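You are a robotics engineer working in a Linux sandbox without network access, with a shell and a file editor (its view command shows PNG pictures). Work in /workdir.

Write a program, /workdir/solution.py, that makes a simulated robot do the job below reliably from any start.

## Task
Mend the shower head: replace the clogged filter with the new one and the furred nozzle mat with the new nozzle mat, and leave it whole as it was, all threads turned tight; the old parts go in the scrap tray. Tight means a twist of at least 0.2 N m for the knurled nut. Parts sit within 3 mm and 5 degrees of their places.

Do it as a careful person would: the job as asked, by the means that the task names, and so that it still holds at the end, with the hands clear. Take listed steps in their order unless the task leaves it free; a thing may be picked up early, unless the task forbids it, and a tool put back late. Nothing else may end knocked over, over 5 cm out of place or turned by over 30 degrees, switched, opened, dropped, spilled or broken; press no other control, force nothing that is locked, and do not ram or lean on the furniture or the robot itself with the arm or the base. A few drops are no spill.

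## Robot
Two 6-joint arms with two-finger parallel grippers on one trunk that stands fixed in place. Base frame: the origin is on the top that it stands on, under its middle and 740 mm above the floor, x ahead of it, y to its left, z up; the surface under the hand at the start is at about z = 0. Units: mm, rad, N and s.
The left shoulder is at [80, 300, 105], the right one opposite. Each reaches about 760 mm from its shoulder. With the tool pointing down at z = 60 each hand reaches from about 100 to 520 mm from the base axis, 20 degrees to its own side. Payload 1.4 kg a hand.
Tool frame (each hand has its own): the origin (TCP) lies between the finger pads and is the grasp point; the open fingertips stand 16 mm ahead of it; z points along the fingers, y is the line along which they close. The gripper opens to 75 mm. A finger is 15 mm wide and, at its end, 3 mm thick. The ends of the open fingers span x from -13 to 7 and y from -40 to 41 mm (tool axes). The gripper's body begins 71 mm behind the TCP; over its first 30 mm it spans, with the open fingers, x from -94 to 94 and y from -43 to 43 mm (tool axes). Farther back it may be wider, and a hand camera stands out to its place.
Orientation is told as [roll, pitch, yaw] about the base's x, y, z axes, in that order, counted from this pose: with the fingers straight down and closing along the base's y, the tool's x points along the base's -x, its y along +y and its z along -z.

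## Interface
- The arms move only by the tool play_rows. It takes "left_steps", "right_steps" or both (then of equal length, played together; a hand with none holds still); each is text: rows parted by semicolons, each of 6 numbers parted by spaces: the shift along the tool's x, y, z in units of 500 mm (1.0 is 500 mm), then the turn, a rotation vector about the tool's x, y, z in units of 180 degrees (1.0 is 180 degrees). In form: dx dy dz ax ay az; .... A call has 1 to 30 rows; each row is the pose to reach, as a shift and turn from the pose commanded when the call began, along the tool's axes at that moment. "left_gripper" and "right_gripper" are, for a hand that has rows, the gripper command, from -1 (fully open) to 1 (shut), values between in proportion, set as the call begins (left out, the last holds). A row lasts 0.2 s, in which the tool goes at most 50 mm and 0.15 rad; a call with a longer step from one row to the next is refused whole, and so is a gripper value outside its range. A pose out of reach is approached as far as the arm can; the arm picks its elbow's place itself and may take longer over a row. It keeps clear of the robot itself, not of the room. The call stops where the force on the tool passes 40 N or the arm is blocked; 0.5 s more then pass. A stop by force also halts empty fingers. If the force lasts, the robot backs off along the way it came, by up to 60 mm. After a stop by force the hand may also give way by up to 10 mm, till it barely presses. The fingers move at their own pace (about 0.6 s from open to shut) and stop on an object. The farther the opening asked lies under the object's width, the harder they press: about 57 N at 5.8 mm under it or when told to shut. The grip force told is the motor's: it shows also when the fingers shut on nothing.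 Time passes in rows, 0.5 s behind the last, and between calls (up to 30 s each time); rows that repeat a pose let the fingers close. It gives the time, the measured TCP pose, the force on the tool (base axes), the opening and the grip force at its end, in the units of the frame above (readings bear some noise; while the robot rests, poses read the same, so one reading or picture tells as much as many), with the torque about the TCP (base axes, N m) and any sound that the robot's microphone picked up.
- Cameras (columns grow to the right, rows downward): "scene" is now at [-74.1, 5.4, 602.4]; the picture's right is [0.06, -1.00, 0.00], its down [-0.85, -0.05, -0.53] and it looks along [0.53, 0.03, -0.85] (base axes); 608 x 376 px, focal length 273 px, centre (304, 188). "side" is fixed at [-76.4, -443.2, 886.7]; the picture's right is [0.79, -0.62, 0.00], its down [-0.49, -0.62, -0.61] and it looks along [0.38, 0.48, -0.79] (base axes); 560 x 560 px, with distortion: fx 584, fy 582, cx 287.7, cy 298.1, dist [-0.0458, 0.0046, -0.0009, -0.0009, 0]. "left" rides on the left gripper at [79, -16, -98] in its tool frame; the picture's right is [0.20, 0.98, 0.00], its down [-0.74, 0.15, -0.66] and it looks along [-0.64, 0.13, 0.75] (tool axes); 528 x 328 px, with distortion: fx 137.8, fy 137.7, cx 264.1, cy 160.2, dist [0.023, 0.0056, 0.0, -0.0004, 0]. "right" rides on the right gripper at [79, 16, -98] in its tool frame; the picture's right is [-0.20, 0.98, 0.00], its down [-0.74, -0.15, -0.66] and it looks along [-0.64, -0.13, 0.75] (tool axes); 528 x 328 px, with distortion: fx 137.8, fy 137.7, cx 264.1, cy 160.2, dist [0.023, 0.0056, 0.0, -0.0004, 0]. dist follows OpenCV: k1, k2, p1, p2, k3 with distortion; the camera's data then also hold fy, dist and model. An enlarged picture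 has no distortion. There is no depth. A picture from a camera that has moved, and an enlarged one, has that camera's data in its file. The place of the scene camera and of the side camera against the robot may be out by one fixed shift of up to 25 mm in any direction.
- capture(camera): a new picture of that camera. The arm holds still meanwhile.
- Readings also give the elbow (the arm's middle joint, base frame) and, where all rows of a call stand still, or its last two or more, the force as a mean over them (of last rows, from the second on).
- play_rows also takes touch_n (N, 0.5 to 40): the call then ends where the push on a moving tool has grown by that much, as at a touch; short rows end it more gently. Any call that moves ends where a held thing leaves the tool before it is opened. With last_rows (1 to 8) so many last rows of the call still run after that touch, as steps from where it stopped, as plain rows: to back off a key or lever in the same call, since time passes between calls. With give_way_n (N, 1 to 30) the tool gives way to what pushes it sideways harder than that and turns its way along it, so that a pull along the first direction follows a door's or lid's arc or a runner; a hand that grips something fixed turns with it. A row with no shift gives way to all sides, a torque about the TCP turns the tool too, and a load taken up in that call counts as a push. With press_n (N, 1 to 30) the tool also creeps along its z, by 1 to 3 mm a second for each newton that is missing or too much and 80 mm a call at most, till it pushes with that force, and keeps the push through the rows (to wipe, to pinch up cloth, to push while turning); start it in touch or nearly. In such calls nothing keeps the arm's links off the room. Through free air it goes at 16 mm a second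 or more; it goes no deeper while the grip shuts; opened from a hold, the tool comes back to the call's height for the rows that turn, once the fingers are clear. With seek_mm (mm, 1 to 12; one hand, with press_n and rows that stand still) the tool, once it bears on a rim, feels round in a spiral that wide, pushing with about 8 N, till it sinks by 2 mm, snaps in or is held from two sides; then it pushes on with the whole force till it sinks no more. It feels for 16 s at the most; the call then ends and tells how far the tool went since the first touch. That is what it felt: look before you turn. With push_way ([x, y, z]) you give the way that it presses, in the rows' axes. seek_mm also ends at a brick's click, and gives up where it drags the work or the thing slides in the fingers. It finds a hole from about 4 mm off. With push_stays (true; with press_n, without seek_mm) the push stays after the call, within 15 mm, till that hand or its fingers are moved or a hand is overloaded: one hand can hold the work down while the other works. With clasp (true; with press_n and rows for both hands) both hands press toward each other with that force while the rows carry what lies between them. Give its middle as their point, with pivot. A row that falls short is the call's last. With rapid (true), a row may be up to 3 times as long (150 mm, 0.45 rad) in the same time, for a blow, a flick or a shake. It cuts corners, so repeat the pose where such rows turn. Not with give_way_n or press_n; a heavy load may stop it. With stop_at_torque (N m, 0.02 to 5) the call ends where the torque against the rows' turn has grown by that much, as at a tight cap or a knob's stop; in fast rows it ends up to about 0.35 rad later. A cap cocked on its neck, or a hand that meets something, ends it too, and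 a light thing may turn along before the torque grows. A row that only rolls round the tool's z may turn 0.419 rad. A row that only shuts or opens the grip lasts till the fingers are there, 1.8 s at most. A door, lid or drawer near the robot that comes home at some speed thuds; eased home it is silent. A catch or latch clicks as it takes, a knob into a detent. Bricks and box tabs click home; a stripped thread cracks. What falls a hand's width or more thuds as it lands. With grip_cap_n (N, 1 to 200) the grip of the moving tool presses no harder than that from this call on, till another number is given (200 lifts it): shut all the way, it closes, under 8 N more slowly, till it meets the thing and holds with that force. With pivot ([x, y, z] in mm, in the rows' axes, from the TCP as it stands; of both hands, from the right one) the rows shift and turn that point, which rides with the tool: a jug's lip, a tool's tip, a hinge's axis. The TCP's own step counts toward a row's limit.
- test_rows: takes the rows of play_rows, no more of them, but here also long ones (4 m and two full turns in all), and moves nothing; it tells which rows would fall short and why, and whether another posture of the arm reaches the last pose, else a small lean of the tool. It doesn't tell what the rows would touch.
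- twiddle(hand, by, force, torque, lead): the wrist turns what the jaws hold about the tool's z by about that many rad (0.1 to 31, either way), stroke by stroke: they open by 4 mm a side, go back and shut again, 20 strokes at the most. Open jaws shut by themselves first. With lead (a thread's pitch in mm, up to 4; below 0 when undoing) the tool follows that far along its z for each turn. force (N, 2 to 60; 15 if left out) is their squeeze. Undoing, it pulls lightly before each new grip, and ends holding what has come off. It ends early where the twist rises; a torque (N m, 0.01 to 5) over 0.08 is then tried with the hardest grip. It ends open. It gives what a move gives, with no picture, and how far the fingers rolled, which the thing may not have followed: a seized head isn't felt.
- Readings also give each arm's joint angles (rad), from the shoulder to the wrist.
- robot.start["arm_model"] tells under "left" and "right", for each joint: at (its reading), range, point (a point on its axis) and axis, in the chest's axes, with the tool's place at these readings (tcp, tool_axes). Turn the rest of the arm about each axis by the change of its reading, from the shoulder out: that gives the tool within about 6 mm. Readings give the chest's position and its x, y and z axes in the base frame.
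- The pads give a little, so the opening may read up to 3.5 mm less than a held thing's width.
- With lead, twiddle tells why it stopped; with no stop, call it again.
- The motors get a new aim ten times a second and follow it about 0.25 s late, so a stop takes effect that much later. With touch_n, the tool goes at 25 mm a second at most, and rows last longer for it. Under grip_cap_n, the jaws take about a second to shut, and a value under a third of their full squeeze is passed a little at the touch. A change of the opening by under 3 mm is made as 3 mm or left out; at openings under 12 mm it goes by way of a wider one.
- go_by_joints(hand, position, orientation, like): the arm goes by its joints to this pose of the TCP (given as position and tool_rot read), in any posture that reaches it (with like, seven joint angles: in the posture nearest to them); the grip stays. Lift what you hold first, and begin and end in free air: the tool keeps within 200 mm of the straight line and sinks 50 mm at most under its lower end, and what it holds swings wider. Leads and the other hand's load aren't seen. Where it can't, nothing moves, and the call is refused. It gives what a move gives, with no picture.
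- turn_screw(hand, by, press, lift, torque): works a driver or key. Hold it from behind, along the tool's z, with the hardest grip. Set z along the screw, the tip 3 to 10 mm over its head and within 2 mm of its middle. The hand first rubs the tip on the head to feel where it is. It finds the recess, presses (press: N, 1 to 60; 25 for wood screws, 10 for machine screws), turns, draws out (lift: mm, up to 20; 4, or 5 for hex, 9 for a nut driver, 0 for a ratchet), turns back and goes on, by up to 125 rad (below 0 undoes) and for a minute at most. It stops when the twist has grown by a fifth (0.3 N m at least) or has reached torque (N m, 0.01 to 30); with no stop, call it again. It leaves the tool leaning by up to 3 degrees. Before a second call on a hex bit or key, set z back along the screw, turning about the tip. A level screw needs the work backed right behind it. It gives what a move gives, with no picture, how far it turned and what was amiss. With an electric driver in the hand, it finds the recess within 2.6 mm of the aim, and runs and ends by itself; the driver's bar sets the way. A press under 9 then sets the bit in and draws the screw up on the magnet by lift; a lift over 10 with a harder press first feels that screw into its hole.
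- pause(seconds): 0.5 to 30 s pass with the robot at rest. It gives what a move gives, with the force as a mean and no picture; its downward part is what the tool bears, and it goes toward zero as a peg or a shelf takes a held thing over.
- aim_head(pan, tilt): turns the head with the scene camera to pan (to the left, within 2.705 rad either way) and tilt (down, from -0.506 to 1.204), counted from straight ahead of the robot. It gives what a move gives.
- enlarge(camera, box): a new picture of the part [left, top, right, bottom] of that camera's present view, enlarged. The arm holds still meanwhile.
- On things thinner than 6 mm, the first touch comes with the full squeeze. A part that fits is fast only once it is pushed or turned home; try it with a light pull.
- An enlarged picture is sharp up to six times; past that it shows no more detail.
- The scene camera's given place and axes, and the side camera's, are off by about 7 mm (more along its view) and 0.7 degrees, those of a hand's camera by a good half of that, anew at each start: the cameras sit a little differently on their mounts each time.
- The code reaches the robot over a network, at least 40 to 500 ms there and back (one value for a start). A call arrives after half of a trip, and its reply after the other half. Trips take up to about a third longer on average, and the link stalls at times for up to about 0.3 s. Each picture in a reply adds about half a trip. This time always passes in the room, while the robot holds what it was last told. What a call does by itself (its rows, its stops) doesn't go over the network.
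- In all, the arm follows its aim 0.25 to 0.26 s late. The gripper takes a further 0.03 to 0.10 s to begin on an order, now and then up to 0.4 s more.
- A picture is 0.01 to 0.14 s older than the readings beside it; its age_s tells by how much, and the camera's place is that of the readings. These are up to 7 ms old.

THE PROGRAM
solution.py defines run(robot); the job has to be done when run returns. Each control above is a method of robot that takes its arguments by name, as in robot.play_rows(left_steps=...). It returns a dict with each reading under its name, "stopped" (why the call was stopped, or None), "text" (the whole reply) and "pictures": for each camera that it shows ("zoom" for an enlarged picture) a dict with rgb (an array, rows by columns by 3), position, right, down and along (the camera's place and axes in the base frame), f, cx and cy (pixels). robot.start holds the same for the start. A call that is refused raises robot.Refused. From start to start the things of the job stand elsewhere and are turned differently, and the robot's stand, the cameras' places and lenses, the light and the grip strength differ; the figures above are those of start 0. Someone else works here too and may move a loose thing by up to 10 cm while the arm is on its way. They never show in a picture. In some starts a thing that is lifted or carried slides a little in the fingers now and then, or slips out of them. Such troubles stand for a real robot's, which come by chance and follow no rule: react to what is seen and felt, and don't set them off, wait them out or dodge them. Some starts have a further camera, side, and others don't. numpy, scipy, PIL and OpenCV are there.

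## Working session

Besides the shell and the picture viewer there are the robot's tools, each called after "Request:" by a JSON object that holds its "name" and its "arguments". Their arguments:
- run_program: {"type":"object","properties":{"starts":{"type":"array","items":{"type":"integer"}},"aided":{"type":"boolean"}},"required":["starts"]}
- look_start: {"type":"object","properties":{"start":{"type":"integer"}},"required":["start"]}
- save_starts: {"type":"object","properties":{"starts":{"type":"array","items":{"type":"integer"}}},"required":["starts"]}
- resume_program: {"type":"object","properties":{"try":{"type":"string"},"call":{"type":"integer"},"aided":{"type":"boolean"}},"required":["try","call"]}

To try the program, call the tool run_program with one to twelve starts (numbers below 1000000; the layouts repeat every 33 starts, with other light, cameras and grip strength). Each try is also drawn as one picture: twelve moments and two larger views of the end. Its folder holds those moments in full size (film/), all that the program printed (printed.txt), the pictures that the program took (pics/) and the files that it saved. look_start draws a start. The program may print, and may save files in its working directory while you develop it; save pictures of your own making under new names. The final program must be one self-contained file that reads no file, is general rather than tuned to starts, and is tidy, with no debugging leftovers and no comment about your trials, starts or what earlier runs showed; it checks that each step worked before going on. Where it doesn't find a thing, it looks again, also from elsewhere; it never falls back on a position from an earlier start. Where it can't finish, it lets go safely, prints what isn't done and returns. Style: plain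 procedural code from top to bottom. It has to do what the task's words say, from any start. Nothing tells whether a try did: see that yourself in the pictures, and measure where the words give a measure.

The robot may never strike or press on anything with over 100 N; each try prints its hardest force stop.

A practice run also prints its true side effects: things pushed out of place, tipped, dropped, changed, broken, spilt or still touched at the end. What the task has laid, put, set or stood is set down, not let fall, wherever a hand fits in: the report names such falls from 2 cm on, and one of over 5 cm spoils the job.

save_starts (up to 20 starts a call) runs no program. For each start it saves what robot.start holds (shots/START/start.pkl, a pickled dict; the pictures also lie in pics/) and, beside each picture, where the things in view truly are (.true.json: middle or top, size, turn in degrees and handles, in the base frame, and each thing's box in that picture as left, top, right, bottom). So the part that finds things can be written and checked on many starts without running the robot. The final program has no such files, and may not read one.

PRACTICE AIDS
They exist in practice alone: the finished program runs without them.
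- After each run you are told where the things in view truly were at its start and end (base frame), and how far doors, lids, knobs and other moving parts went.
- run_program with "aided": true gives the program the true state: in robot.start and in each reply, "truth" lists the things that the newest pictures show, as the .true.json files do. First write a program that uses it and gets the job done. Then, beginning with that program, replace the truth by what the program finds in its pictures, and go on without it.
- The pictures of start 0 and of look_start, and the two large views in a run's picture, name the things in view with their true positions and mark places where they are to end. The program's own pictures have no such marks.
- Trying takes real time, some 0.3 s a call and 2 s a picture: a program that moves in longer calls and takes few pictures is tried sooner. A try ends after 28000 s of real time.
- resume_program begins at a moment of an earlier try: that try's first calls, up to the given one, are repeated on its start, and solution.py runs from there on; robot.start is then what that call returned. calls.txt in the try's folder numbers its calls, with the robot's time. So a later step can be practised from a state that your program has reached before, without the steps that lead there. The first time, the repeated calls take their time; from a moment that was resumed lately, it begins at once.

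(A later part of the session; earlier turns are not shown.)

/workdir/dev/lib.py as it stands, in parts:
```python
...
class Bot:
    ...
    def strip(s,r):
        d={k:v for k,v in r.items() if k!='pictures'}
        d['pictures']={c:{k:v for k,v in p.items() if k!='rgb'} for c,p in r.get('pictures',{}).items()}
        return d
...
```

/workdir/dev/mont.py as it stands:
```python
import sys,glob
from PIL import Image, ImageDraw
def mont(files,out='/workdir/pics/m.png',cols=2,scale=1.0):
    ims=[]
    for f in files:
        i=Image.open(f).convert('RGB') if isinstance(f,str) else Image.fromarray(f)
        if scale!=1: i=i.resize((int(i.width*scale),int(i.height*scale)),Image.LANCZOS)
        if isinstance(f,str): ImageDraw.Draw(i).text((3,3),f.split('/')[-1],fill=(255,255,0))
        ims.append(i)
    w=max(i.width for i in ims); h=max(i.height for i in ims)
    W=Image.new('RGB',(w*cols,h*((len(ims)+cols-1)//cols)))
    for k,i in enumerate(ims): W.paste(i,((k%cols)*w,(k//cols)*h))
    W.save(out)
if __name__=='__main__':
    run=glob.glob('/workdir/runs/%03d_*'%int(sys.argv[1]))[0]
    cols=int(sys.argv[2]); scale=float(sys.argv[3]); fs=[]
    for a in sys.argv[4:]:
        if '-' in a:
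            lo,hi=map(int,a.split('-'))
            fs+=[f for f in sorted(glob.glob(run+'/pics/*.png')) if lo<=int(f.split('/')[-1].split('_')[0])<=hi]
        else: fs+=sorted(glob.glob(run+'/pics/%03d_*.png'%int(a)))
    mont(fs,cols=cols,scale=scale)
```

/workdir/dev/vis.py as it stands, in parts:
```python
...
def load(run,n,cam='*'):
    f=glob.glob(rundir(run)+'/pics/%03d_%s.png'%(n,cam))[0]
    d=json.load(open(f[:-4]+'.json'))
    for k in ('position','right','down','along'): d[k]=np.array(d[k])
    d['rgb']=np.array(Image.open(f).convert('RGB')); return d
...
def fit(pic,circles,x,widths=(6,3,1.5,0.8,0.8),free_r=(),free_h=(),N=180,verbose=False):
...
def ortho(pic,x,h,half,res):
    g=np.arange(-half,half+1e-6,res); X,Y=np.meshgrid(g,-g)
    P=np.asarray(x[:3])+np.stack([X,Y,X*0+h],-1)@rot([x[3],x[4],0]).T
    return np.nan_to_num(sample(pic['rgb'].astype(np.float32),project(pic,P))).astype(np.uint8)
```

View /workdir/pics/m.png

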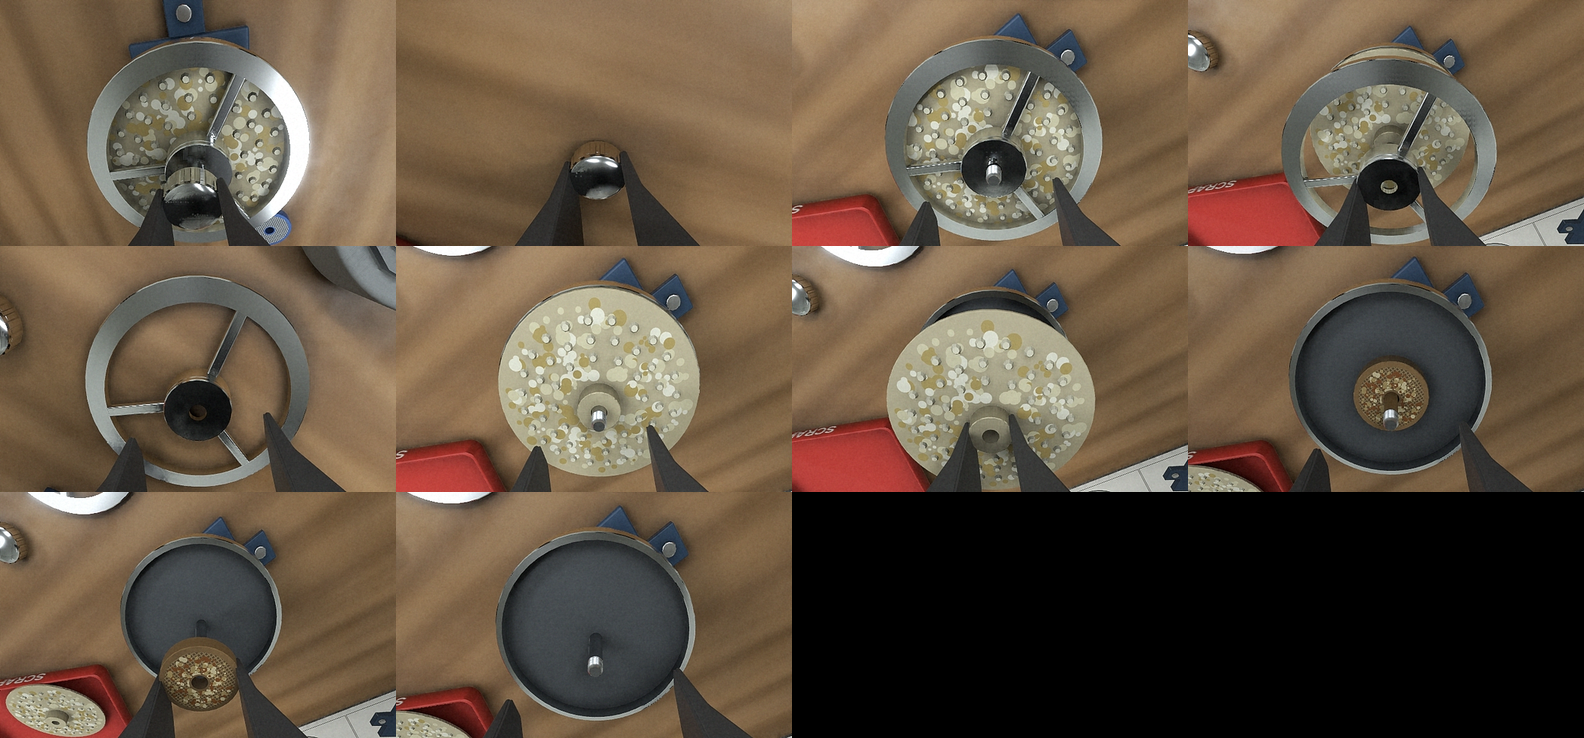

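```bash
cd /workdir/dev; cat > lay.py <<'E'
import json,glob,numpy as np,pickle
def truth(s):
    th={}
    for f in glob.glob(f'/workdir/shots/{s%33}/pics/*.true.json'):
        for t in json.load(open(f))['things']:
            if 'centre' in t: th[t['name']]=t
    return th
def leafd(th,p):
    L=th.get('shower head leaflet')
    if L is None: return 999
    a=np.radians(L['yaw']); d=np.array(p[:2])-L['centre'][:2]
    u=np.abs([d@[np.cos(a),np.sin(a)],d@[-np.sin(a),np.cos(a)]])-np.array(L['size'][:2])/2
    return np.linalg.norm(np.maximum(u,0))
if __name__=='__main__':
    print(truth(0)['shower head leaflet'],truth(0)['scrap tray'])
    for s in range(33):
        th=truth(s); o=[]
        for n in ('knurled nut','new filter','new nozzle mat','scrap tray'):
            c=th[n]['centre']; o.append('%4d,%4d L%3d R%3d l%3d'%(c[0],c[1],np.hypot(c[0]-60,c[1]-300),np.hypot(c[0]-60,c[1]+300),leafd(th,c)))
        print('%2d'%s,'|'.join(o))
    m=pickle.load(open('../shots/0/start.pkl','rb'))['arm_model']['right']; print(m)
E
python3 lay.py
```

```text
{'name': 'shower head leaflet', 'centre': [619.0, 89.0, 133.0], 'size': [420.0, 193.0, 265.0], 'yaw': -94.0, 'tilt': 0, 'foot_top_z': [0.0, 265.0], 'box': [-65, 127, 257, 365]} {'name': 'scrap tray', 'centre': [300.0, -274.0, 13.0], 'size': [200.0, 160.0, 25.0], 'yaw': -117.0, 'tilt': 0, 'foot_top_z': [0.0, 25.0]}
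 0  283, -13 L384 R363 l231| 228, 116 L249 R448 l295| 418, 229 L364 R638 l113| 300,-274 L622 R241 l262
 1  293, -29 L403 R357 l132| 152,  23 L291 R335 l266| 190, 147 L200 R465 l240| 238,-202 L532 R203 l204
 2  113,-116 L419 R191 l999|   8,-127 L430 R180 l999| 330,-205 L572 R286 l999| 223, 102 L256 R433 l999
 3  251, -65 L411 R302 l193| 135, -82 L389 R230 l300| 223, 136 L231 R465 l272| 252,-285 L615 R192 l161
 4  278,  64 L321 R424 l213| 151, 172 L157 R480 l357| 290, 336 L232 R676 l248| 242,-193 L525 R211 l244
 5  278,-110 L464 R289 l247| 228, 147 L227 R477 l318| 144,  12 L300 R323 l385| 345,-370 L728 R293 l171
 6  297,  16 L369 R395 l221| 422,  22 L456 R484 l 96| 327, 231 L275 R594 l203| 261,-227 L564 R213 l253
 7  256, -42 L394 R324 l243| 118, -54 L358 R252 l380| 120, 123 L186 R427 l382| 326,-253 L613 R270 l170
 8  186,  10 L316 R334 l999| 118,-111 L415 R197 l999| 304,-139 L502 R292 l999| 307, 192 L269 R550 l999
 9  258,  36 L330 R390 l261| 353,  89 L361 R487 l162| 376, 342 L318 R715 l166| 299,-191 L546 R262 l240
10  272, -69 L425 R313 l161| 100, -22 L324 R280 l339| 159, 171 L162 R481 l318| 271,-295 L631 R211 l155
11  356,-222 L600 R306 l123| 210,-159 L482 R205 l187| 187,  -6 L331 R320 l215| 496,-408 L831 R449 l195
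12  348,-181 L560 R311 l226| 137,-117 L424 R198 l356| 224, -27 L365 R318 l232| 474,-342 L763 R416 l261
13  347,-217 L591 R298 l130| 244, -75 L417 R290 l 97| 251,-330 L658 R193 l278| 477,-463 L869 R447 l225
14  272,-103 L455 R289 l253| 154, 211 L129 R519 l424| 317,  47 L360 R431 l235| 382,-270 L654 R323 l121
15  298,-171 L527 R270 l250| 380,-105 L516 R374 l158| 184,  72 L259 R392 l327| 236,-403 L724 R203 l351
16  289, -63 L429 R329 l140| 245,  47 L313 R393 l192| 425, 269 L366 R676 l200| 272,-328 L662 R213 l139
17  301,-123 L486 R299 l212| 189,-124 L443 R218 l304| 170,  49 L274 R365 l230| 466,-351 L767 R409 l208
18  274,  81 L306 R436 l165|  78,  92 L208 R392 l359| 279, 286 L219 R625 l139| 239,-162 L495 R226 l245
19  298, -37 L412 R354 l273| 195,  -9 L337 R320 l374| 391, 135 L369 R546 l171| 233,-220 L548 R190 l347
20  202, -52 L379 R285 l235| 268,-110 L459 R281 l159| 310, 172 L280 R534 l176| 245,-288 L616 R185 l162
21  266, -64 L418 R313 l233| 101,   6 L296 R308 l404| 226, 204 L191 R530 l301| 249,-347 L674 R194 l309
22  125,-123 L427 R188 l999| 302,-113 L478 R305 l999| 227,-367 L687 R179 l999| 226, 109 L253 R441 l999
23  273,  61 L320 R419 l261| 166, 106 L221 R419 l367| 404, 181 L364 R591 l128| 229,-147 L477 R227 l312
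24  256,-111 L455 R272 l237| 376, 149 L350 R549 l141| 196, 201 L168 R519 l327| 249,-347 L674 R194 l238
25  298, -70 L439 R330 l174| 181, -35 L356 R291 l292| 286, 146 L273 R499 l194| 302,-292 L639 R242 l203
26  260,  41 L327 R395 l214| 385, -31 L463 R421 l 80| 229, 228 L183 R554 l271| 295,-233 L582 R244 l165
27  291,  54 L337 R422 l128| 188,  34 L295 R357 l233| 262, 196 L227 R535 l134| 256,-129 L471 R260 l191
28  297,-150 L508 R280 l127| 223,-303 L624 R163 l281| 108, 139 L168 R441 l129| 456,-365 L773 R401 l172
29  273,  -7 L373 R362 l268| 416, 163 L381 R584 l125| 211, 146 L215 R470 l330| 349,-237 L609 R295 l192
30  250, -47 L395 R316 l196| 128,  16 L292 R323 l319| 288, 171 L261 R523 l163| 261,-260 L594 R204 l181
31  260,  44 L324 R397 l249|  65, 148 L152 R448 l458| 295, 255 L239 R602 l248| 290,-158 L512 R270 l223
32  251, -43 L392 R320 l236| 377, 231 L324 R618 l230| 225, 162 L215 R490 l309| 240,-323 L648 R181 l189
{'at': [0.00663, 0.46286, 0.0, 1.28561, 1.42192, 1.56539, 0.00681], 'range': [[-2.58309, 3.01942], [-1.53589, 2.05949], [0.0, 0.0], [0.03491, 3.05433], [-1.53589, 1.53589], [0.03491, 3.10669], [-2.05949, 2.05949]], 'point': [[60.0, -300.0, -40.9], [80.0, -299.8, 0.0], [80.0, -299.8, 0.0], [197.9, -299.1, 236.3], [449.6, -297.4, 252.0], [487.0, -297.2, 176.9], [446.5, -297.3, 142.8]], 'axis': [[0.0, 0.0, 1.0], [-0.0066, 1.0, 0.0], [0.0, 0.0, 0.0], [-0.0066, 1.0, 0.0], [-0.0066, 1.0, 0.0], [-0.9996, -0.0066, 0.0288], [-0.0289, 0.0051, -0.9996]], 'slides': [False, False, False, False, False, False, False], 'tcp': [398.7, -296.6, 13.1], 'tool_axes': [[-0.9996, 0.0002, 0.0289], [0.0003, 1.0, 0.0051], [-0.0289, 0.0051, -0.9996]]}
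```

```bash
cd /workdir/dev
cat > p1_motion.py <<'E'
"""Mend the shower head: swap its filter and nozzle mat, refit the frame, tighten the nut.

Lengths are in mm and angles in rad. The place of a part is the middle of its underside.
"""
import cv2
import numpy as np
from scipy.optimize import least_squares
from scipy.signal import fftconvolve

UP = np.array([0.0, 0.0, 1.0])
FINGERTIPS = np.array([0.5, 0.0, 16.0])
SHAKE = 0.012 * np.array([1, 1, 0, 1, 2, 2, 2])


class Trouble(Exception):
    """A step that could not be brought to its end."""


# ---------------------------------------------------------------- arm geometry

def turn(vector):
    return cv2.Rodrigues(np.array(vector, float))[0]


def turn_between(start, end):
    """Rotation vector, in base axes, that takes one orientation to another."""
    m = end @ start.T
    sine = np.array([m[2, 1] - m[1, 2], m[0, 2] - m[2, 0], m[1, 0] - m[0, 1]]) / 2
    size = np.linalg.norm(sine) + 1e-12
    return sine / size * np.arctan2(size, (np.trace(m) - 1) / 2)


def pointing_down(yaw):
    return turn(yaw * UP) @ np.diag([-1.0, 1.0, -1.0])


def wrapped(angle, period=2 * np.pi):
    return (angle + period / 2) % period - period / 2


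def polar(arm, place):
    """Distance and bearing of a place from the arm's first joint."""
    d = np.asarray(place)[..., :2] - arm["foot"]
    return np.hypot(d[..., 0], d[..., 1]), np.arctan2(d[..., 1], d[..., 0])


def chain(arm, joints):
    """Tool place, tool axes, joint axes and joint points for these joint angles."""
    model = arm["model"]
    rotation, shift, axes, points = np.eye(3), arm["chest"], [], []
    for axis, point, angle in zip(model["axis"], model["point"], joints - model["at"]):
        axes.append(rotation @ axis)
        points.append(rotation @ point + shift)
        step = turn(axis * angle)
        shift = shift + rotation @ (point - step @ point)
        rotation = rotation @ step
    return rotation @ model["tcp"] + shift, rotation @ model["tool_axes"].T, np.array(axes), np.array(points)


def solve(arm, place, axes, tip, joints, low=-np.inf, high=np.inf):
    """Joint angles that put a tool point at a place; at a joint's limit the tool leans."""
    for _ in range(60):
        tcp, now, joint_axes, points = chain(arm, joints)
        at = tcp + now @ tip
        error = np.r_[place - at, 15 * turn_between(now, axes)]
        jacobian = np.r_[np.cross(joint_axes, at - points).T, 15 * joint_axes.T]
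        for _ in range(2):
            step = np.linalg.solve(jacobian.T @ jacobian + np.eye(7), jacobian.T @ error)
            jacobian[:, (joints >= high) & (step > 0) | (joints <= low) & (step < 0)] = 0
        largest = np.abs(step).max()
        joints = np.clip(joints + step / max(1, largest / 0.3), low, high)
        if largest < 2e-5:
            break
    return joints


def posture(arm, place, twist, near=None):
    """Joint readings at which the fingertips, or the held part, stand level at a place.

    The twist is the hand's yaw counted from the arm's own bearing."""
    bearing = polar(arm, place)[1]
    if near is None:
        near = arm["model"]["at"] * [0, 1, 1, 1, 1, 1, 0] + [bearing, 0, 0, 0, 0, 0, -twist]
    low, high = arm["model"]["range"].T + arm["slack"]
    margin = 0.03 * (high > low)
    axes = pointing_down(bearing + twist) @ arm["lean"].T
    return solve(arm, place, axes, arm["tip"], near + arm["slack"], low + margin, high - margin) - arm["slack"]


def read_pose(arm):
    roll, pitch, yaw = reading(arm, "tool_rot")
    axes = turn([0, 0, yaw]) @ turn([0, pitch, 0]) @ turn([roll, 0, 0]) @ pointing_down(0)
    return reading(arm, "position"), axes


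def read_joints(arm):
    return solve(arm, *read_pose(arm), np.zeros(3), reading(arm, "joint angles"))


def hand_pose(arm):
    """Tool place and axes, with the known error of the joint readings taken out."""
    return chain(arm, read_joints(arm) + arm["slack"])[:2]


def tip_place(arm):
    tcp, axes = hand_pose(arm)
    return tcp + axes @ arm["tip"]


def hand_twist(arm):
    axes = hand_pose(arm)[1]
    return wrapped(np.arctan2(-axes[0, 1], axes[1, 1]) - polar(arm, tip_place(arm))[1])


# ---------------------------------------------------------------- moving

def make_arm(robot, hand):
    model = {key: np.array(value, float) for key, value in robot.start["arm_model"][hand].items()}
    left, _, right = np.linalg.svd(model["tool_axes"])
    model["tool_axes"] = left @ right
    arm = dict(robot=robot, hand=hand, model=model, reply=robot.start, foot=model["point"][0, :2],
               chest=np.array(robot.start["chest position"]), slack=np.zeros(7), lens=np.zeros(3),
               tip=FINGERTIPS, lean=np.eye(3), held=None)
    arm["aim"], arm["joints"] = read_pose(arm), read_joints(arm)
    return arm


def reading(arm, name):
    return np.array(arm["reply"][arm["hand"] + "_" + name], float)


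def play(arm, postures, opening=None):
    """Run the arm through these postures, a row each, or more where the step is long."""
    poses = [arm["aim"]]
    for joints in postures:
        (start, start_axes), (end, end_axes) = poses[-1], chain(arm, joints)[:2]
        swing = turn_between(start_axes, end_axes)
        count = int(max(np.linalg.norm(end - start) / 40, np.linalg.norm(swing) / 0.145)) + 1
        poses += [(start + (end - start) * k / count, turn(swing * k / count) @ start_axes)
                  for k in range(1, count + 1)]
    for first in range(1, len(poses), 30):
        (start, axes), batch = arm["aim"], poses[first:first + 30]
        rows = [np.r_[(p - start) @ axes / 500, turn_between(axes, r) @ axes / np.pi] for p, r in batch]
        order = {arm["hand"] + "_steps": ";".join(" ".join("%.7f" % v for v in row) for row in rows)}
        if opening is not None:
            order[arm["hand"] + "_gripper"] = 1 - opening / 37.5
        arm["reply"] = arm["robot"].play_rows(**order)
        arm["aim"], arm["joints"] = batch[-1], postures[-1]
        if arm["reply"]["stopped"]:
            arm["aim"], arm["joints"] = read_pose(arm), read_joints(arm)
            raise Trouble("the %s arm was stopped: %s" % (arm["hand"], arm["reply"]["stopped"]))


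def set_fingers(arm, opening):
    play(arm, [arm["joints"]] * 2, opening)


def along(arm, places, twists):
    """Postures for a run of places and twists."""
    postures = [arm["joints"]]
    for place, twist in zip(places, np.broadcast_to(twists, len(places))):
        postures.append(posture(arm, place, twist, postures[-1]))
    return postures[1:]


def shaken(joints, rows=8):
    """A dying shake about a posture: it leaves no joint stuck short of its aim."""
    return [joints + SHAKE * (-1) ** k * (1 - k / rows) for k in range(rows + 1)]


def glide(arm, place, twist, pace=20.0):
    """Go straight to a place, so many mm a row."""
    start, start_twist = tip_place(arm), hand_twist(arm)
    count = int(max(np.linalg.norm(place - start) / pace, abs(twist - start_twist) / 0.13)) + 2
    play(arm, along(arm, np.linspace(start, place, count)[1:], np.linspace(start_twist, twist, count)[1:]))


def settle(arm, place, twist, within=0.5):
    """Come to rest at a place near by; gives the aim that it took."""
    aim = np.array(place, float)
    for attempt in range(5):
        joints = posture(arm, aim, twist, arm["joints"])
        play(arm, [joints] + shaken(joints))
        miss = place - tip_place(arm)
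        if np.linalg.norm(miss * [1, 1, 0.3]) < within or attempt == 4:
            return aim
        aim += 0.7 * np.clip(miss, -10, 10)
E
cat > hook.py <<'E'


# ---- development hook
import pickle as _pk, time as _tm
np.set_printoptions(precision=2, suppress=True, linewidth=200)
_N = [0]
def log(*a):
    print(_N[0], *a, file=open("dbg.txt", "a"))
class _Spy:
    def __init__(s, r): s.r = r; s.start = r.start; s.Refused = r.Refused; _pk.dump((0, 'start', {}, _strip(r.start)), open('log.pkl', 'ab'))
    def __getattr__(s, n):
        def f(**k):
            _N[0] += 1
            r = getattr(s.r, n)(**k)
            _pk.dump((_N[0], n, k, _strip(r)), open('log.pkl', 'ab'))
            if r.get('stopped'): log('STOPPED', r['stopped'])
            x = [l for l in r['text'].split('\n') if l.strip() and not l.startswith(('left_', 'right_', 'chest', 'head pan', 't:', 'right joints', 'left joints'))]
            if x and n == 'play_rows': log('TEXT', x)
            return r
        return f
def _strip(r):
    d = {k: v for k, v in r.items() if k != 'pictures'}
    d['pictures'] = {c: {k: v for k, v in p.items() if k != 'rgb'} for c, p in r.get('pictures', {}).items()}
    return d
_run = run
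def run(robot):
    _run(_Spy(robot))
E
cat > d1.py <<'E'
def run(robot):
    arms={h:make_arm(robot,h) for h in ('left','right')}
    T={t['name']:np.array(t['centre']) for t in robot.start['truth'] if 'centre' in t}
    def shot(arm,box,tag):
        p=robot.enlarge(camera=arm['hand'],box=box)['pictures']['zoom']
        _pk.dump((p,read_pose(arm),read_joints(arm),float(reading(arm,'opening')),arm['hand']),open('s_%03d_%s.pkl'%(_N[0],tag),'wb'))
    def park(arm):
        p=tip_place(arm); glide(arm,np.r_[p[:2],max(p[2],135)],hand_twist(arm))
        glide(arm,np.r_[arm['foot']+[190,np.sign(arm['foot'][1])*40],150],0,30)
    for arm in arms.values():
        park(arm); log('park',tip_place(arm),reading(arm,'elbow'),read_joints(arm)-reading(arm,'joint angles'))
        for o in (26,45,75):
            set_fingers(arm,o); shot(arm,[211,100,317,166],'tips')
    p=robot.capture(camera='scene')['pictures']['scene']
    _pk.dump((p,{h:read_joints(a) for h,a in arms.items()}),open('scene.pkl','wb'))
    for name,views in (('knurled nut',((145,1.4),(125,1.4),(125,0),(125,-1.4))),('new nozzle mat',((135,1.2),(40,1.2))),('new filter',((135,1.2),(40,1.2))),('scrap tray',((100,1.2),))):
        c=T[name]; arm=min(arms.values(),key=lambda a:polar(a,c)[0])
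        for z,tw in views:
            if z<100 and np.linalg.norm((c-T['knurled nut'])[:2])<150 or polar(arm,c)[0]<170: continue
            g=np.r_[c[:2],z]; glide(arm,g,tw,30); e0=g-tip_place(arm); n=_N[0]; aim=settle(arm,g,tw)
            log(name,'r',round(polar(arm,c)[0]),'e0',e0,'aim',aim-g,'e',g-tip_place(arm),'n',_N[0]-n,'dq',(read_joints(arm)-reading(arm,'joint angles'))*1000)
            shot(arm,[0,0,528,328] if 'tray' in name else [124,0,404,174] if z>130 else [164,60,364,184],name.split()[-1])
        park(arm)
E
cat p1_motion.py d1.py hook.py > ../solution.py; cd ..; python3 -c "
import pickle,time,numpy as np, solution as S
class R: start=pickle.load(open('shots/0/start.pkl','rb'))
a=S.make_arm(R,'right')
for r,z,tw in ((190,150,0),(129,2,1.5),(129,135,1.5),(456,2,1.5),(456,135,1.2),(456,135,0),(363,125,0),(363,125,-1.4),(200,125,1.8)):
    t=time.time(); g=np.array([60+r,-300,z]); q=S.posture(a,g,tw); P,Q,_,pt=S.chain(a,q); print(r,z,tw,q,P+Q@a['tip']-g,round(np.degrees(np.arccos(-Q[2,2])),1),pt[3],round(time.time()-t,3))
"
```

```text
190 150 0 [ 0.   -0.13  0.    1.78  1.49  1.57  0.  ] [-0. -0. -0.] 0.0 [  45.41 -300.01  366.7 ] 0.001
129 2 1.5 [ 0.32 -0.47  0.    2.61  1.    1.57 -1.18] [ 0. -0.  0.] 0.0 [ -33.81 -331.56  340.66] 0.001
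129 135 1.5 [ 0.36 -0.59  0.    2.13  1.51  1.6  -1.13] [ 0.11  0.03 -0.17] 5.3 [ -58.06 -344.13  324.93] 0.002
456 2 1.5 [ 0.1   0.81  0.    1.12  1.21  1.57 -1.4 ] [-0. -0. -0.] 0.0 [ 269.79 -279.7   287.51] 0.001
456 135 1.2 [ 0.09  0.71  0.    0.76  1.51  1.59 -1.12] [-0.08 -0.01 -0.09] 9.7 [ 251.52 -281.83  304.96] 0.001
456 135 0 [0.   0.79 0.   0.61 1.51 1.57 0.  ] [-0.14  0.   -0.14] 14.0 [ 266.73 -300.    291.63] 0.001
363 125 0 [0.   0.53 0.   1.08 1.51 1.57 0.  ] [-0.01  0.   -0.02] 1.4 [ 214.12 -300.    332.39] 0.001
363 125 -1.4 [-0.12  0.4   0.    1.28  1.46  1.57  1.28] [-0.  0. -0.] 0.0 [ 182.23 -314.48  348.03] 0.001
200 125 1.8 [ 0.22 -0.29  0.    2.01  1.42  1.57 -1.58] [-0. -0. -0.] 0.0 [   5.07 -312.57  357.7 ] 0.001
```

Request:
{"name": "run_program", "arguments": {"starts": [34,37,44,53,55,62], "aided": true}}

```text
start 34: the program ran to its end; ended at 142 s after 75 calls; force stops 0; side effects: none; picture: runs/014_start34/film.png
truly, at the start (base frame, mm): new filter middle [152.0, 23.0, 5.0], turned -28.0 degrees; new nozzle mat middle [190.0, 147.0, 8.0], turned -169.0 degrees; face frame middle [293.0, -29.0, 89.0], turned -93.0 degrees; knurled nut middle [293.0, -29.0, 105.0], turned -93.0 degrees; furred nozzle mat middle [293.0, -29.0, 85.0], turned -93.0 degrees; scrap tray top [238.0, -202.0, 4.0], turned -117.0 degrees; shower head leaflet middle [534.0, -134.0, 133.0], turned -84.0 degrees; scrap tray middle [238.0, -202.0, 13.0], turned -117.0 degrees
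truly, at the end (base frame, mm): new filter middle [152.0, 23.0, 5.0], turned -28.0 degrees; new nozzle mat middle [190.0, 147.0, 8.0], turned -169.0 degrees; face frame middle [293.0, -29.0, 89.0], turned -93.0 degrees; knurled nut middle [293.0, -29.0, 105.0], turned -93.0 degrees; furred nozzle mat middle [293.0, -29.0, 85.0], turned -93.0 degrees; scrap tray top [238.0, -202.0, 4.0], turned -117.0 degrees; scrap tray middle [238.0, -202.0, 13.0], turned -117.0 degrees; shower head leaflet middle [534.0, -134.0, 133.0], turned -84.0 degrees

start 37: the program ran to its end; ended at 123 s after 58 calls; force stops 0; side effects: none; picture: runs/014_start37/film.png
truly, at the start (base frame, mm): new filter middle [151.0, 172.0, 5.0], turned 106.0 degrees; new nozzle mat middle [290.0, 336.0, 8.0], turned 125.0 degrees; face frame middle [278.0, 64.0, 89.0], turned -94.0 degrees; knurled nut middle [278.0, 64.0, 105.0], turned -94.0 degrees; furred nozzle mat middle [278.0, 64.0, 85.0], turned -94.0 degrees; scrap tray top [242.0, -193.0, 4.0], turned -104.0 degrees; scrap tray middle [242.0, -193.0, 13.0], turned -104.0 degrees; shower head leaflet middle [598.0, 94.0, 133.0], turned -100.0 degrees
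truly, at the end (base frame, mm): new filter middle [151.0, 172.0, 5.0], turned 106.0 degrees; new nozzle mat middle [290.0, 336.0, 8.0], turned 125.0 degrees; face frame middle [278.0, 64.0, 89.0], turned -94.0 degrees; knurled nut middle [278.0, 64.0, 105.0], turned -94.0 degrees; furred nozzle mat middle [278.0, 64.0, 85.0], turned -94.0 degrees; scrap tray top [242.0, -193.0, 4.0], turned -104.0 degrees; scrap tray middle [242.0, -193.0, 13.0], turned -104.0 degrees; shower head leaflet middle [598.0, 94.0, 133.0], turned -100.0 degrees

start 44: the program ran to its end; ended at 160 s after 79 calls; force stops 0; side effects: none; picture: runs/014_start44/film.png
truly, at the start (base frame, mm): new filter middle [210.0, -159.0, 5.0], turned -133.0 degrees; new nozzle mat middle [187.0, -6.0, 8.0], turned -41.0 degrees; face frame middle [356.0, -222.0, 89.0], turned -47.0 degrees; knurled nut middle [356.0, -222.0, 105.0], turned -47.0 degrees; furred nozzle mat middle [356.0, -222.0, 85.0], turned -47.0 degrees; scrap tray top [496.0, -408.0, 4.0], turned -69.0 degrees; scrap tray middle [496.0, -408.0, 13.0], turned -69.0 degrees; shower head leaflet middle [612.0, -133.0, 133.0], turned -35.0 degrees
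truly, at the end (base frame, mm): new filter middle [210.0, -159.0, 5.0], turned -133.0 degrees; new nozzle mat middle [187.0, -6.0, 8.0], turned -41.0 degrees; face frame middle [356.0, -222.0, 89.0], turned -47.0 degrees; knurled nut middle [356.0, -222.0, 105.0], turned -47.0 degrees; furred nozzle mat middle [356.0, -222.0, 85.0], turned -47.0 degrees; scrap tray top [496.0, -408.0, 4.0], turned -69.0 degrees; scrap tray middle [496.0, -408.0, 13.0], turned -69.0 degrees; shower head leaflet middle [612.0, -133.0, 133.0], turned -35.0 degrees

start 53: the program ran to its end; ended at 122 s after 64 calls; force stops 0; side effects: none; picture: runs/014_start53/film.png
truly, at the start (base frame, mm): new filter middle [268.0, -110.0, 5.0], turned -115.0 degrees; new nozzle mat middle [310.0, 172.0, 8.0], turned -24.0 degrees; face frame middle [202.0, -52.0, 89.0], turned -96.0 degrees; knurled nut middle [202.0, -52.0, 105.0], turned -96.0 degrees; furred nozzle mat middle [202.0, -52.0, 85.0], turned -96.0 degrees; scrap tray top [245.0, -288.0, 4.0], turned -115.0 degrees; scrap tray middle [245.0, -288.0, 13.0], turned -115.0 degrees; shower head leaflet middle [540.0, -61.0, 133.0], turned -102.0 degrees
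truly, at the end (base frame, mm): new filter middle [268.0, -110.0, 5.0], turned -115.0 degrees; new nozzle mat middle [310.0, 172.0, 8.0], turned -24.0 degrees; face frame middle [202.0, -52.0, 89.0], turned -96.0 degrees; knurled nut middle [202.0, -52.0, 105.0], turned -96.0 degrees; furred nozzle mat middle [202.0, -52.0, 85.0], turned -96.0 degrees; scrap tray top [245.0, -288.0, 4.0], turned -115.0 degrees; scrap tray middle [245.0, -288.0, 13.0], turned -115.0 degrees; shower head leaflet middle [540.0, -61.0, 133.0], turned -102.0 degrees

start 55: the program ran to its end; ended at 155 s after 77 calls; force stops 0; side effects: none; picture: runs/014_start55/film.png
truly, at the start (base frame, mm): new filter middle [302.0, -113.0, 5.0], turned 4.0 degrees; new nozzle mat middle [227.0, -367.0, 8.0], turned -142.0 degrees; face frame middle [125.0, -123.0, 89.0], turned 88.0 degrees; knurled nut middle [125.0, -123.0, 105.0], turned 88.0 degrees; furred nozzle mat middle [125.0, -123.0, 85.0], turned 88.0 degrees; scrap tray top [226.0, 109.0, 4.0], turned 86.0 degrees; scrap tray middle [226.0, 109.0, 13.0], turned 86.0 degrees
truly, at the end (base frame, mm): new filter middle [302.0, -113.0, 5.0], turned 4.0 degrees; new nozzle mat middle [227.0, -367.0, 8.0], turned -142.0 degrees; face frame middle [125.0, -123.0, 89.0], turned 88.0 degrees; knurled nut middle [125.0, -123.0, 105.0], turned 88.0 degrees; furred nozzle mat middle [125.0, -123.0, 85.0], turned 88.0 degrees; scrap tray top [226.0, 109.0, 4.0], turned 86.0 degrees; scrap tray middle [226.0, 109.0, 13.0], turned 86.0 degrees

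start 62: the program ran to its end; ended at 150 s after 74 calls; force stops 0; side effects: none; picture: runs/014_start62/film.png
truly, at the start (base frame, mm): new filter middle [416.0, 163.0, 5.0], turned -133.0 degrees; new nozzle mat middle [211.0, 146.0, 8.0], turned -63.0 degrees; face frame middle [273.0, -7.0, 89.0], turned -86.0 degrees; knurled nut middle [273.0, -7.0, 105.0], turned -86.0 degrees; furred nozzle mat middle [273.0, -7.0, 85.0], turned -86.0 degrees; scrap tray top [349.0, -237.0, 4.0], turned -79.0 degrees; scrap tray middle [349.0, -237.0, 13.0], turned -79.0 degrees; shower head leaflet middle [638.0, -53.0, 133.0], turned -90.0 degrees
truly, at the end (base frame, mm): new filter middle [416.0, 163.0, 5.0], turned -133.0 degrees; new nozzle mat middle [260.0, 130.0, 8.0], turned -63.0 degrees; face frame middle [273.0, -7.0, 89.0], turned -86.0 degrees; knurled nut middle [273.0, -7.0, 105.0], turned -86.0 degrees; furred nozzle mat middle [273.0, -7.0, 85.0], turned -86.0 degrees; scrap tray top [349.0, -237.0, 4.0], turned -79.0 degrees; scrap tray middle [349.0, -237.0, 13.0], turned -79.0 degrees
```

```bash
cd /workdir; for s in 34 53 55; do cut -c1-150 runs/014_start$s/dbg.txt; done; cd dev; python3 -c "
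import pickle,glob
from mont import mont
mont([pickle.load(open(f,'rb'))[0]['rgb'] for f in sorted(glob.glob('../runs/014_*/scene.pkl'))],cols=3,scale=0.8)"
```

```text
2 park [253.21 340.95 150.2 ] [ 51.1 298.1 366.9] [ 0. -0.  0.  0. -0. -0. -0.]
10 park [ 252.41 -340.37  150.79] [  48.8 -298.1  367. ] [ 0. -0.  0.  0. -0. -0. -0.]
19 knurled nut r 357 e0 [ 1.86  1.62 -0.1 ] aim [0. 0. 0.] e [0.12 0.07 1.1 ] n 1 dq [ 0.62 -1.    0.    1.11  0.36 -1.27 -1.55]
24 knurled nut r 357 e0 [-0.22  0.14 -3.  ] aim [-0.03  0.23  1.47] e [-0.32 -0.16 -0.5 ] n 3 dq [-0.03  1.2   0.   -1.74  1.91 -0.99 -0.13]
27 knurled nut r 357 e0 [1.4  0.03 0.3 ] aim [0. 0. 0.] e [-0.19  0.17  0.7 ] n 1 dq [ 0.7   0.43  0.    0.4   1.76 -1.31 -0.36]
34 knurled nut r 357 e0 [-0.6   0.17  2.4 ] aim [-0.56 -0.23  0.49] e [0.21 0.23 1.1 ] n 5 dq [-0.31 -1.72  0.    0.89  0.1   1.67 -0.3 ]
43 new nozzle mat r 201 e0 [ 1.63 -2.72  0.2 ] aim [ 0.17 -0.07  0.56] e [-0.23 -0.94  0.3 ] n 5 dq [ 0.6  -0.31  0.    1.55  1.3  -0.15  1.52]
50 new nozzle mat r 201 e0 [ 0.17  0.26 -1.9 ] aim [ 0.46 -0.88  0.14] e [-0.82  0.83  0.4 ] n 5 dq [-0.96  0.05  0.    1.31 -0.11 -1.09 -0.04]
56 new filter r 292 e0 [0.96 0.2  0.1 ] aim [-0.28  0.28 -0.  ] e [ 0.23 -0.4   0.2 ] n 2 dq [ 0.74 -0.84  0.    0.81 -0.2  -0.87  0.66]
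63 new filter r 292 e0 [ 0.8  -0.25 -2.6 ] aim [ 0.   -0.34 -0.28] e [ 0.63 -0.38  0.8 ] n 5 dq [-0.8  -0.09  0.    1.51  0.72 -0.45  0.11]
72 scrap tray r 203 e0 [-0.89  0.79 -2.  ] aim [-0.56  0.27 -0.28] e [-0.77  0.5  -0.  ] n 5 dq [ 0.42 -1.24  0.    1.52 -0.69 -0.29 -0.68]
2 park [252.53 340.98 149.4 ] [ 54.1 298.9 367.9] [-0. -0.  0.  0. -0. -0. -0.]
10 park [ 253.18 -338.84  150.8 ] [  51.  -298.1  367.1] [ 0.  0.  0. -0.  0. -0.  0.]
19 knurled nut r 286 e0 [1.34 1.44 1.1 ] aim [0. 0. 0.] e [ 0.21 -0.04  1.2 ] n 1 dq [ 0.06  2.11  0.   -2.39  1.32 -0.91  0.04]
26 knurled nut r 286 e0 [-0.29 -0.84  0.1 ] aim [-0.47 -0.13  1.26] e [ 1.21  0.02 -0.9 ] n 5 dq [ 0.46 -0.68  0.   -0.56 -0.25 -0.18  0.45]
32 knurled nut r 286 e0 [ 0.91 -0.63  0.1 ] aim [-0.11 -0.02 -0.  ] e [ 0.36 -0.21 -0.4 ] n 4 dq [ 0.71  0.27  0.    0.58 -1.35 -0.19  0.72]
37 knurled nut r 286 e0 [ 0.32 -0.63  0.6 ] aim [ 0.24  0.04 -0.21] e [-0.26 -0.16  1.1 ] n 3 dq [ 1.72  0.91  0.   -0.8  -1.23 -0.28  1.75]
46 new nozzle mat r 281 e0 [ 0.73 -2.06  1.  ] aim [-0.4   0.66 -0.14] e [-0.37  0.13  0.6 ] n 5 dq [-0.47 -0.38  0.    1.64 -0.34  0.58  1.52]
49 new nozzle mat r 281 e0 [-3.08 -0.03 -2.5 ] aim [0. 0. 0.] e [0.12 0.03 0.2 ] n 1 dq [-1.34 -0.36  0.    0.22  0.51  1.04  0.64]
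54 new filter r 282 e0 [0.6  1.66 1.  ] aim [0. 0. 0.] e [0.12 0.17 0.4 ] n 1 dq [-0.81 -0.26  0.   -1.64  0.41 -2.18  0.18]
61 scrap tray r 185 e0 [ 0.49 -0.5  -0.2 ] aim [0.45 0.31 0.56] e [-0.35  0.18 -0.1 ] n 3 dq [ 1.1   1.17  0.   -1.24  0.59 -0.18 -0.91]
2 park [251.08 340.35 151.4 ] [ 50.1 298.1 367.2] [-0. -0.  0. -0. -0. -0. -0.]
10 park [ 251.87 -339.72  147.7 ] [  49.9 -298.1  366.9] [ 0. -0.  0. -0.  0. -0.  0.]
23 knurled nut r 189 e0 [2.04 1.6  0.6 ] aim [0.6  0.55 0.21] e [ 0.04 -0.89 -1.3 ] n 5 dq [-1.42 -0.21  0.   -0.91  0.04 -0.98 -1.36]
30 knurled nut r 189 e0 [-0.23  0.24 -1.1 ] aim [1.17 1.01 0.21] e [-0.47 -0.73  1.2 ] n 5 dq [-0.77 -0.22  0.   -1.38  0.44 -0.36 -0.71]
33 knurled nut r 189 e0 [0.68 0.79 0.7 ] aim [0. 0. 0.] e [ 0.45 -0.1   0.3 ] n 1 dq [ 0.18  1.1   0.    0.95 -0.35 -0.14  1.19]
40 knurled nut r 189 e0 [-0.58 -1.15 -0.2 ] aim [ 0.72  0.05 -0.42] e [0.77 0.29 0.  ] n 5 dq [ 0.37  0.72  0.   -0.81  0.66  0.59  0.34]
49 new nozzle mat r 180 e0 [ 0.41 -1.11 -0.2 ] aim [ 0.26 -0.04 -0.28] e [ 0.45  0.88 -0.5 ] n 5 dq [ 1.07 -0.71  0.   -0.57  0.51 -1.29  1.13]
53 new nozzle mat r 180 e0 [-0.64  1.3  -0.8 ] aim [ 0.46 -0.22  0.63] e [ 0.02 -0.01  0.1 ] n 2 dq [-0.82 -0.84  0.    0.93  0.93 -1.03  0.23]
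58 new filter r 306 e0 [1.41 0.89 0.7 ] aim [0. 0. 0.] e [0.09 0.29 1.2 ] n 1 dq [ 0.18  0.15  0.   -0.46  0.76 -1.08 -0.76]
65 new filter r 306 e0 [ 0.4  0.3 -2.4] aim [-0.45  0.62  0.07] e [-0.21 -0.81  0.9 ] n 5 dq [ 0.11  1.27  0.   -2.31  2.49 -1.08  0.17]
74 scrap tray r 253 e0 [ 1.07 -3.28 -0.4 ] aim [-0.49 -0.67 -0.84] e [ 0.28  0.64 -0.3 ] n 5 dq [ 0.2   1.07  0.   -1.16  0.63 -1.28 -1.84]
```

View /workdir/pics/m.png

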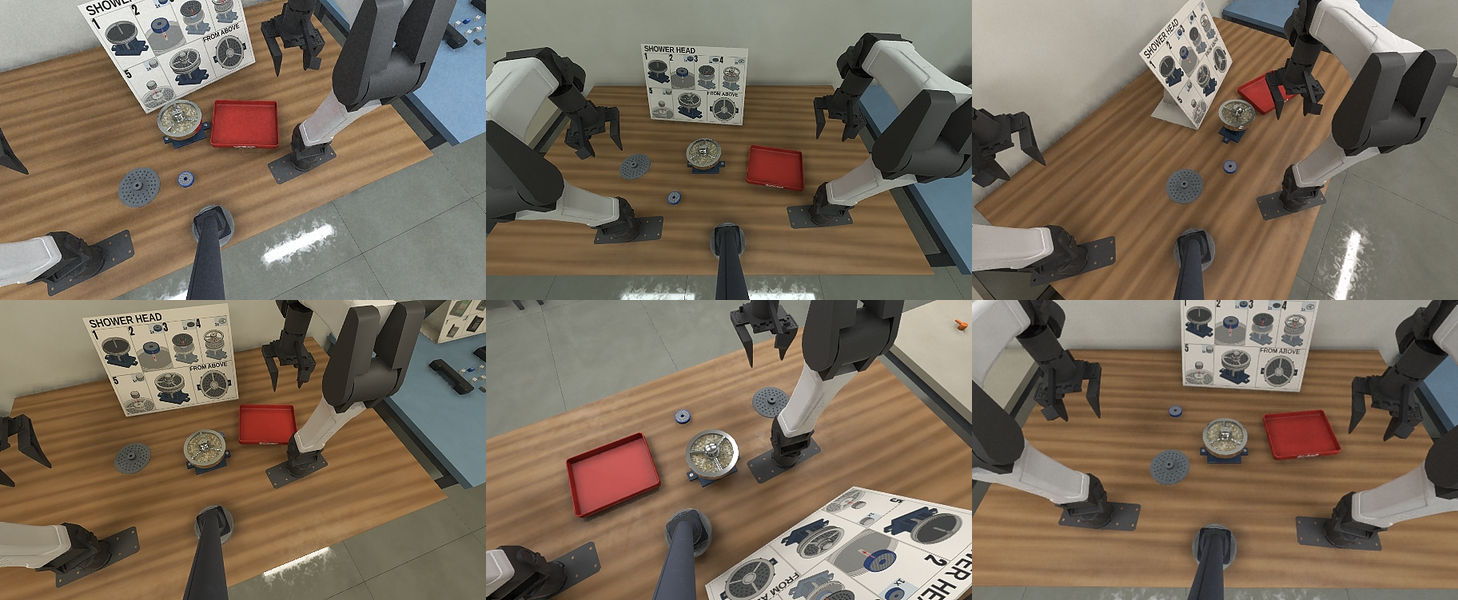

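```bash
cd /workdir/dev; python3 -c "
import pickle,glob
from mont import mont
L=[]
for s in (34,55,62):
    for t,k in (('nut',0),('mat',-1),('filter',-1),('tray',0)):
        L.append(pickle.load(open(sorted(glob.glob('../runs/014_start%d/s_*_%s.pkl'%(s,t)))[k],'rb'))[0]['rgb'])
mont(L,cols=4,scale=0.75)"
```

```text
(no output)
```

View /workdir/pics/m.png

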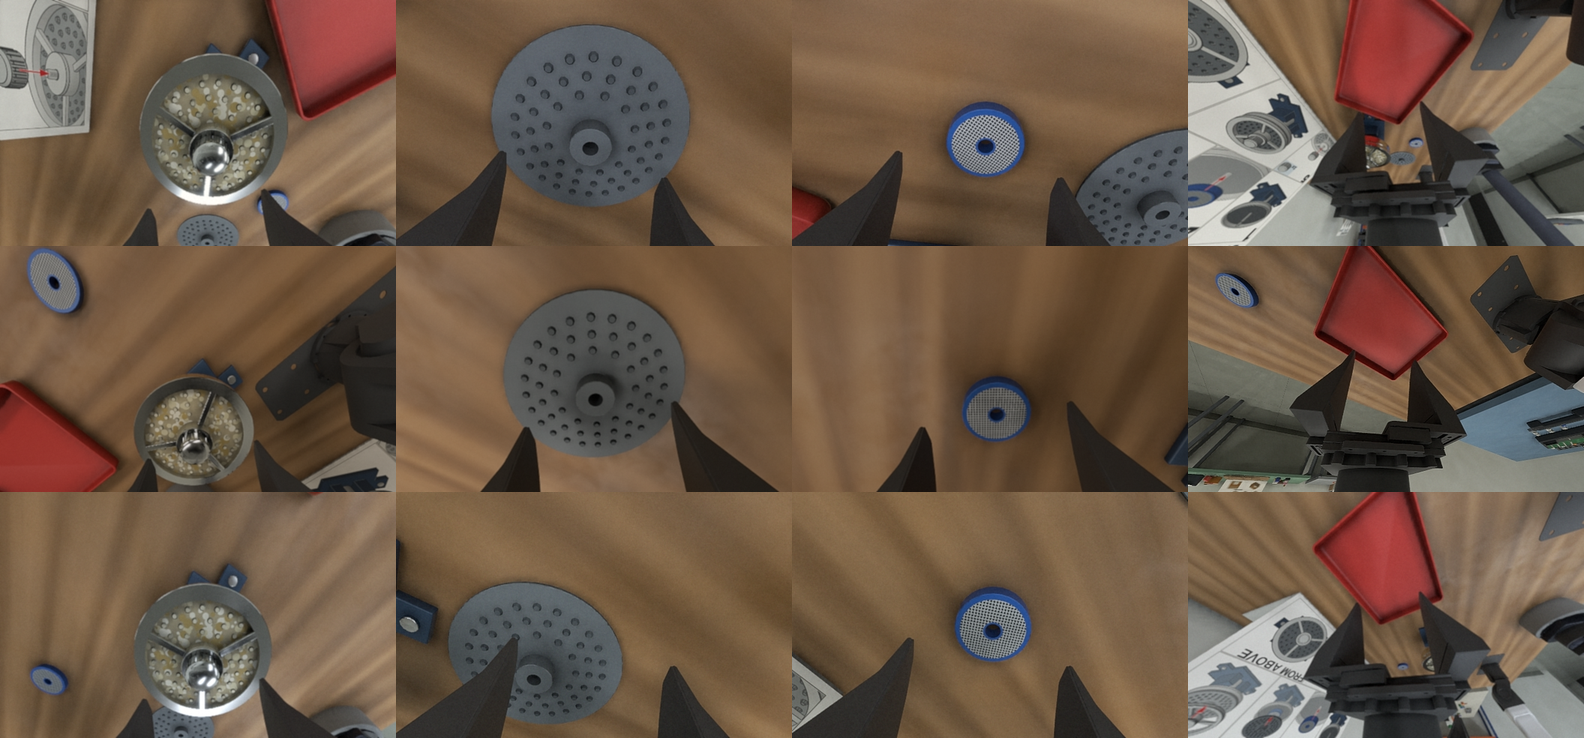

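```bash
cd /workdir/dev; cat > t6.py <<'E'
from vis import *
import lay
from mont import mont
np.set_printoptions(precision=2,suppress=True,linewidth=200)
L=[]
for s in (34,37,44,53,55):
    p,(P,R),q,o,h=pickle.load(open(sorted(glob.glob('../runs/014_start%d/s_*_mat.pkl'%s))[-1],'rb'))
    T=lay.truth(s)['new nozzle mat']; x=np.r_[T['centre'][:2],3,0,0]
    x=fit(p,[(57,0)],x,widths=(15,8,5,3,1.5)); x=fit(p,[(57,0),(4.5,12)],x,widths=(3,1.5),free_h=(1,))
    x=fit(p,[(57,0),(12,12),(4.5,12)],x,widths=(1.5,.8,.8),free_r=(1,2),free_h=(1,2),verbose=True); print(T['centre'],T['yaw'])
    L.append(ortho(p,x,2,60,.25))
mont(L[:3],cols=3)
E
python3 t6.py | cut -c1-260
```

```text
x [190.86 145.1    6.9 ] [-0.23  1.17] circles [[57.0, 0.0], [11.857510253709743, 11.766566646932295], [4.388341880096575, 12.678452222810934]] [(170, 0.058), (170, 0.07), (180, 0.042)]
[190.0, 147.0, 8.0] -169.0
x [293.9  328.14  -0.85] [-0.86  3.36] circles [[57.0, 0.0], [11.858391991778998, 11.880032612341406], [4.4209912107464335, 12.683097148289162]] [(170, 0.078), (163, 0.1), (180, 0.053)]
[290.0, 336.0, 8.0] 125.0
x [193.09 -18.61  -2.25] [25.76 34.93] circles [[57.0, 0.0], [12.241992984338973, 13.012560348253938], [4.610289868948816, 15.716815995014056]] [(71, 0.158), (38, 0.221), (27, 0.267)]
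[187.0, -6.0, 8.0] -41.0
x [317.37 168.03  -3.95] [-0.46 -5.4 ] circles [[57.0, 0.0], [11.854194152387034, 11.418755192371941], [4.3511011875019125, 12.46482733440051]] [(168, 0.077), (166, 0.075), (180, 0.068)]
[310.0, 172.0, 8.0] -24.0
x [ 234.36 -360.9    -2.29] [-0.22 -2.8 ] circles [[57.0, 0.0], [11.935062166408295, 11.308584978934757], [4.204129203103696, 12.067898463595219]] [(156, 0.076), (171, 0.085), (180, 0.048)]
[227.0, -367.0, 8.0] -142.0
```

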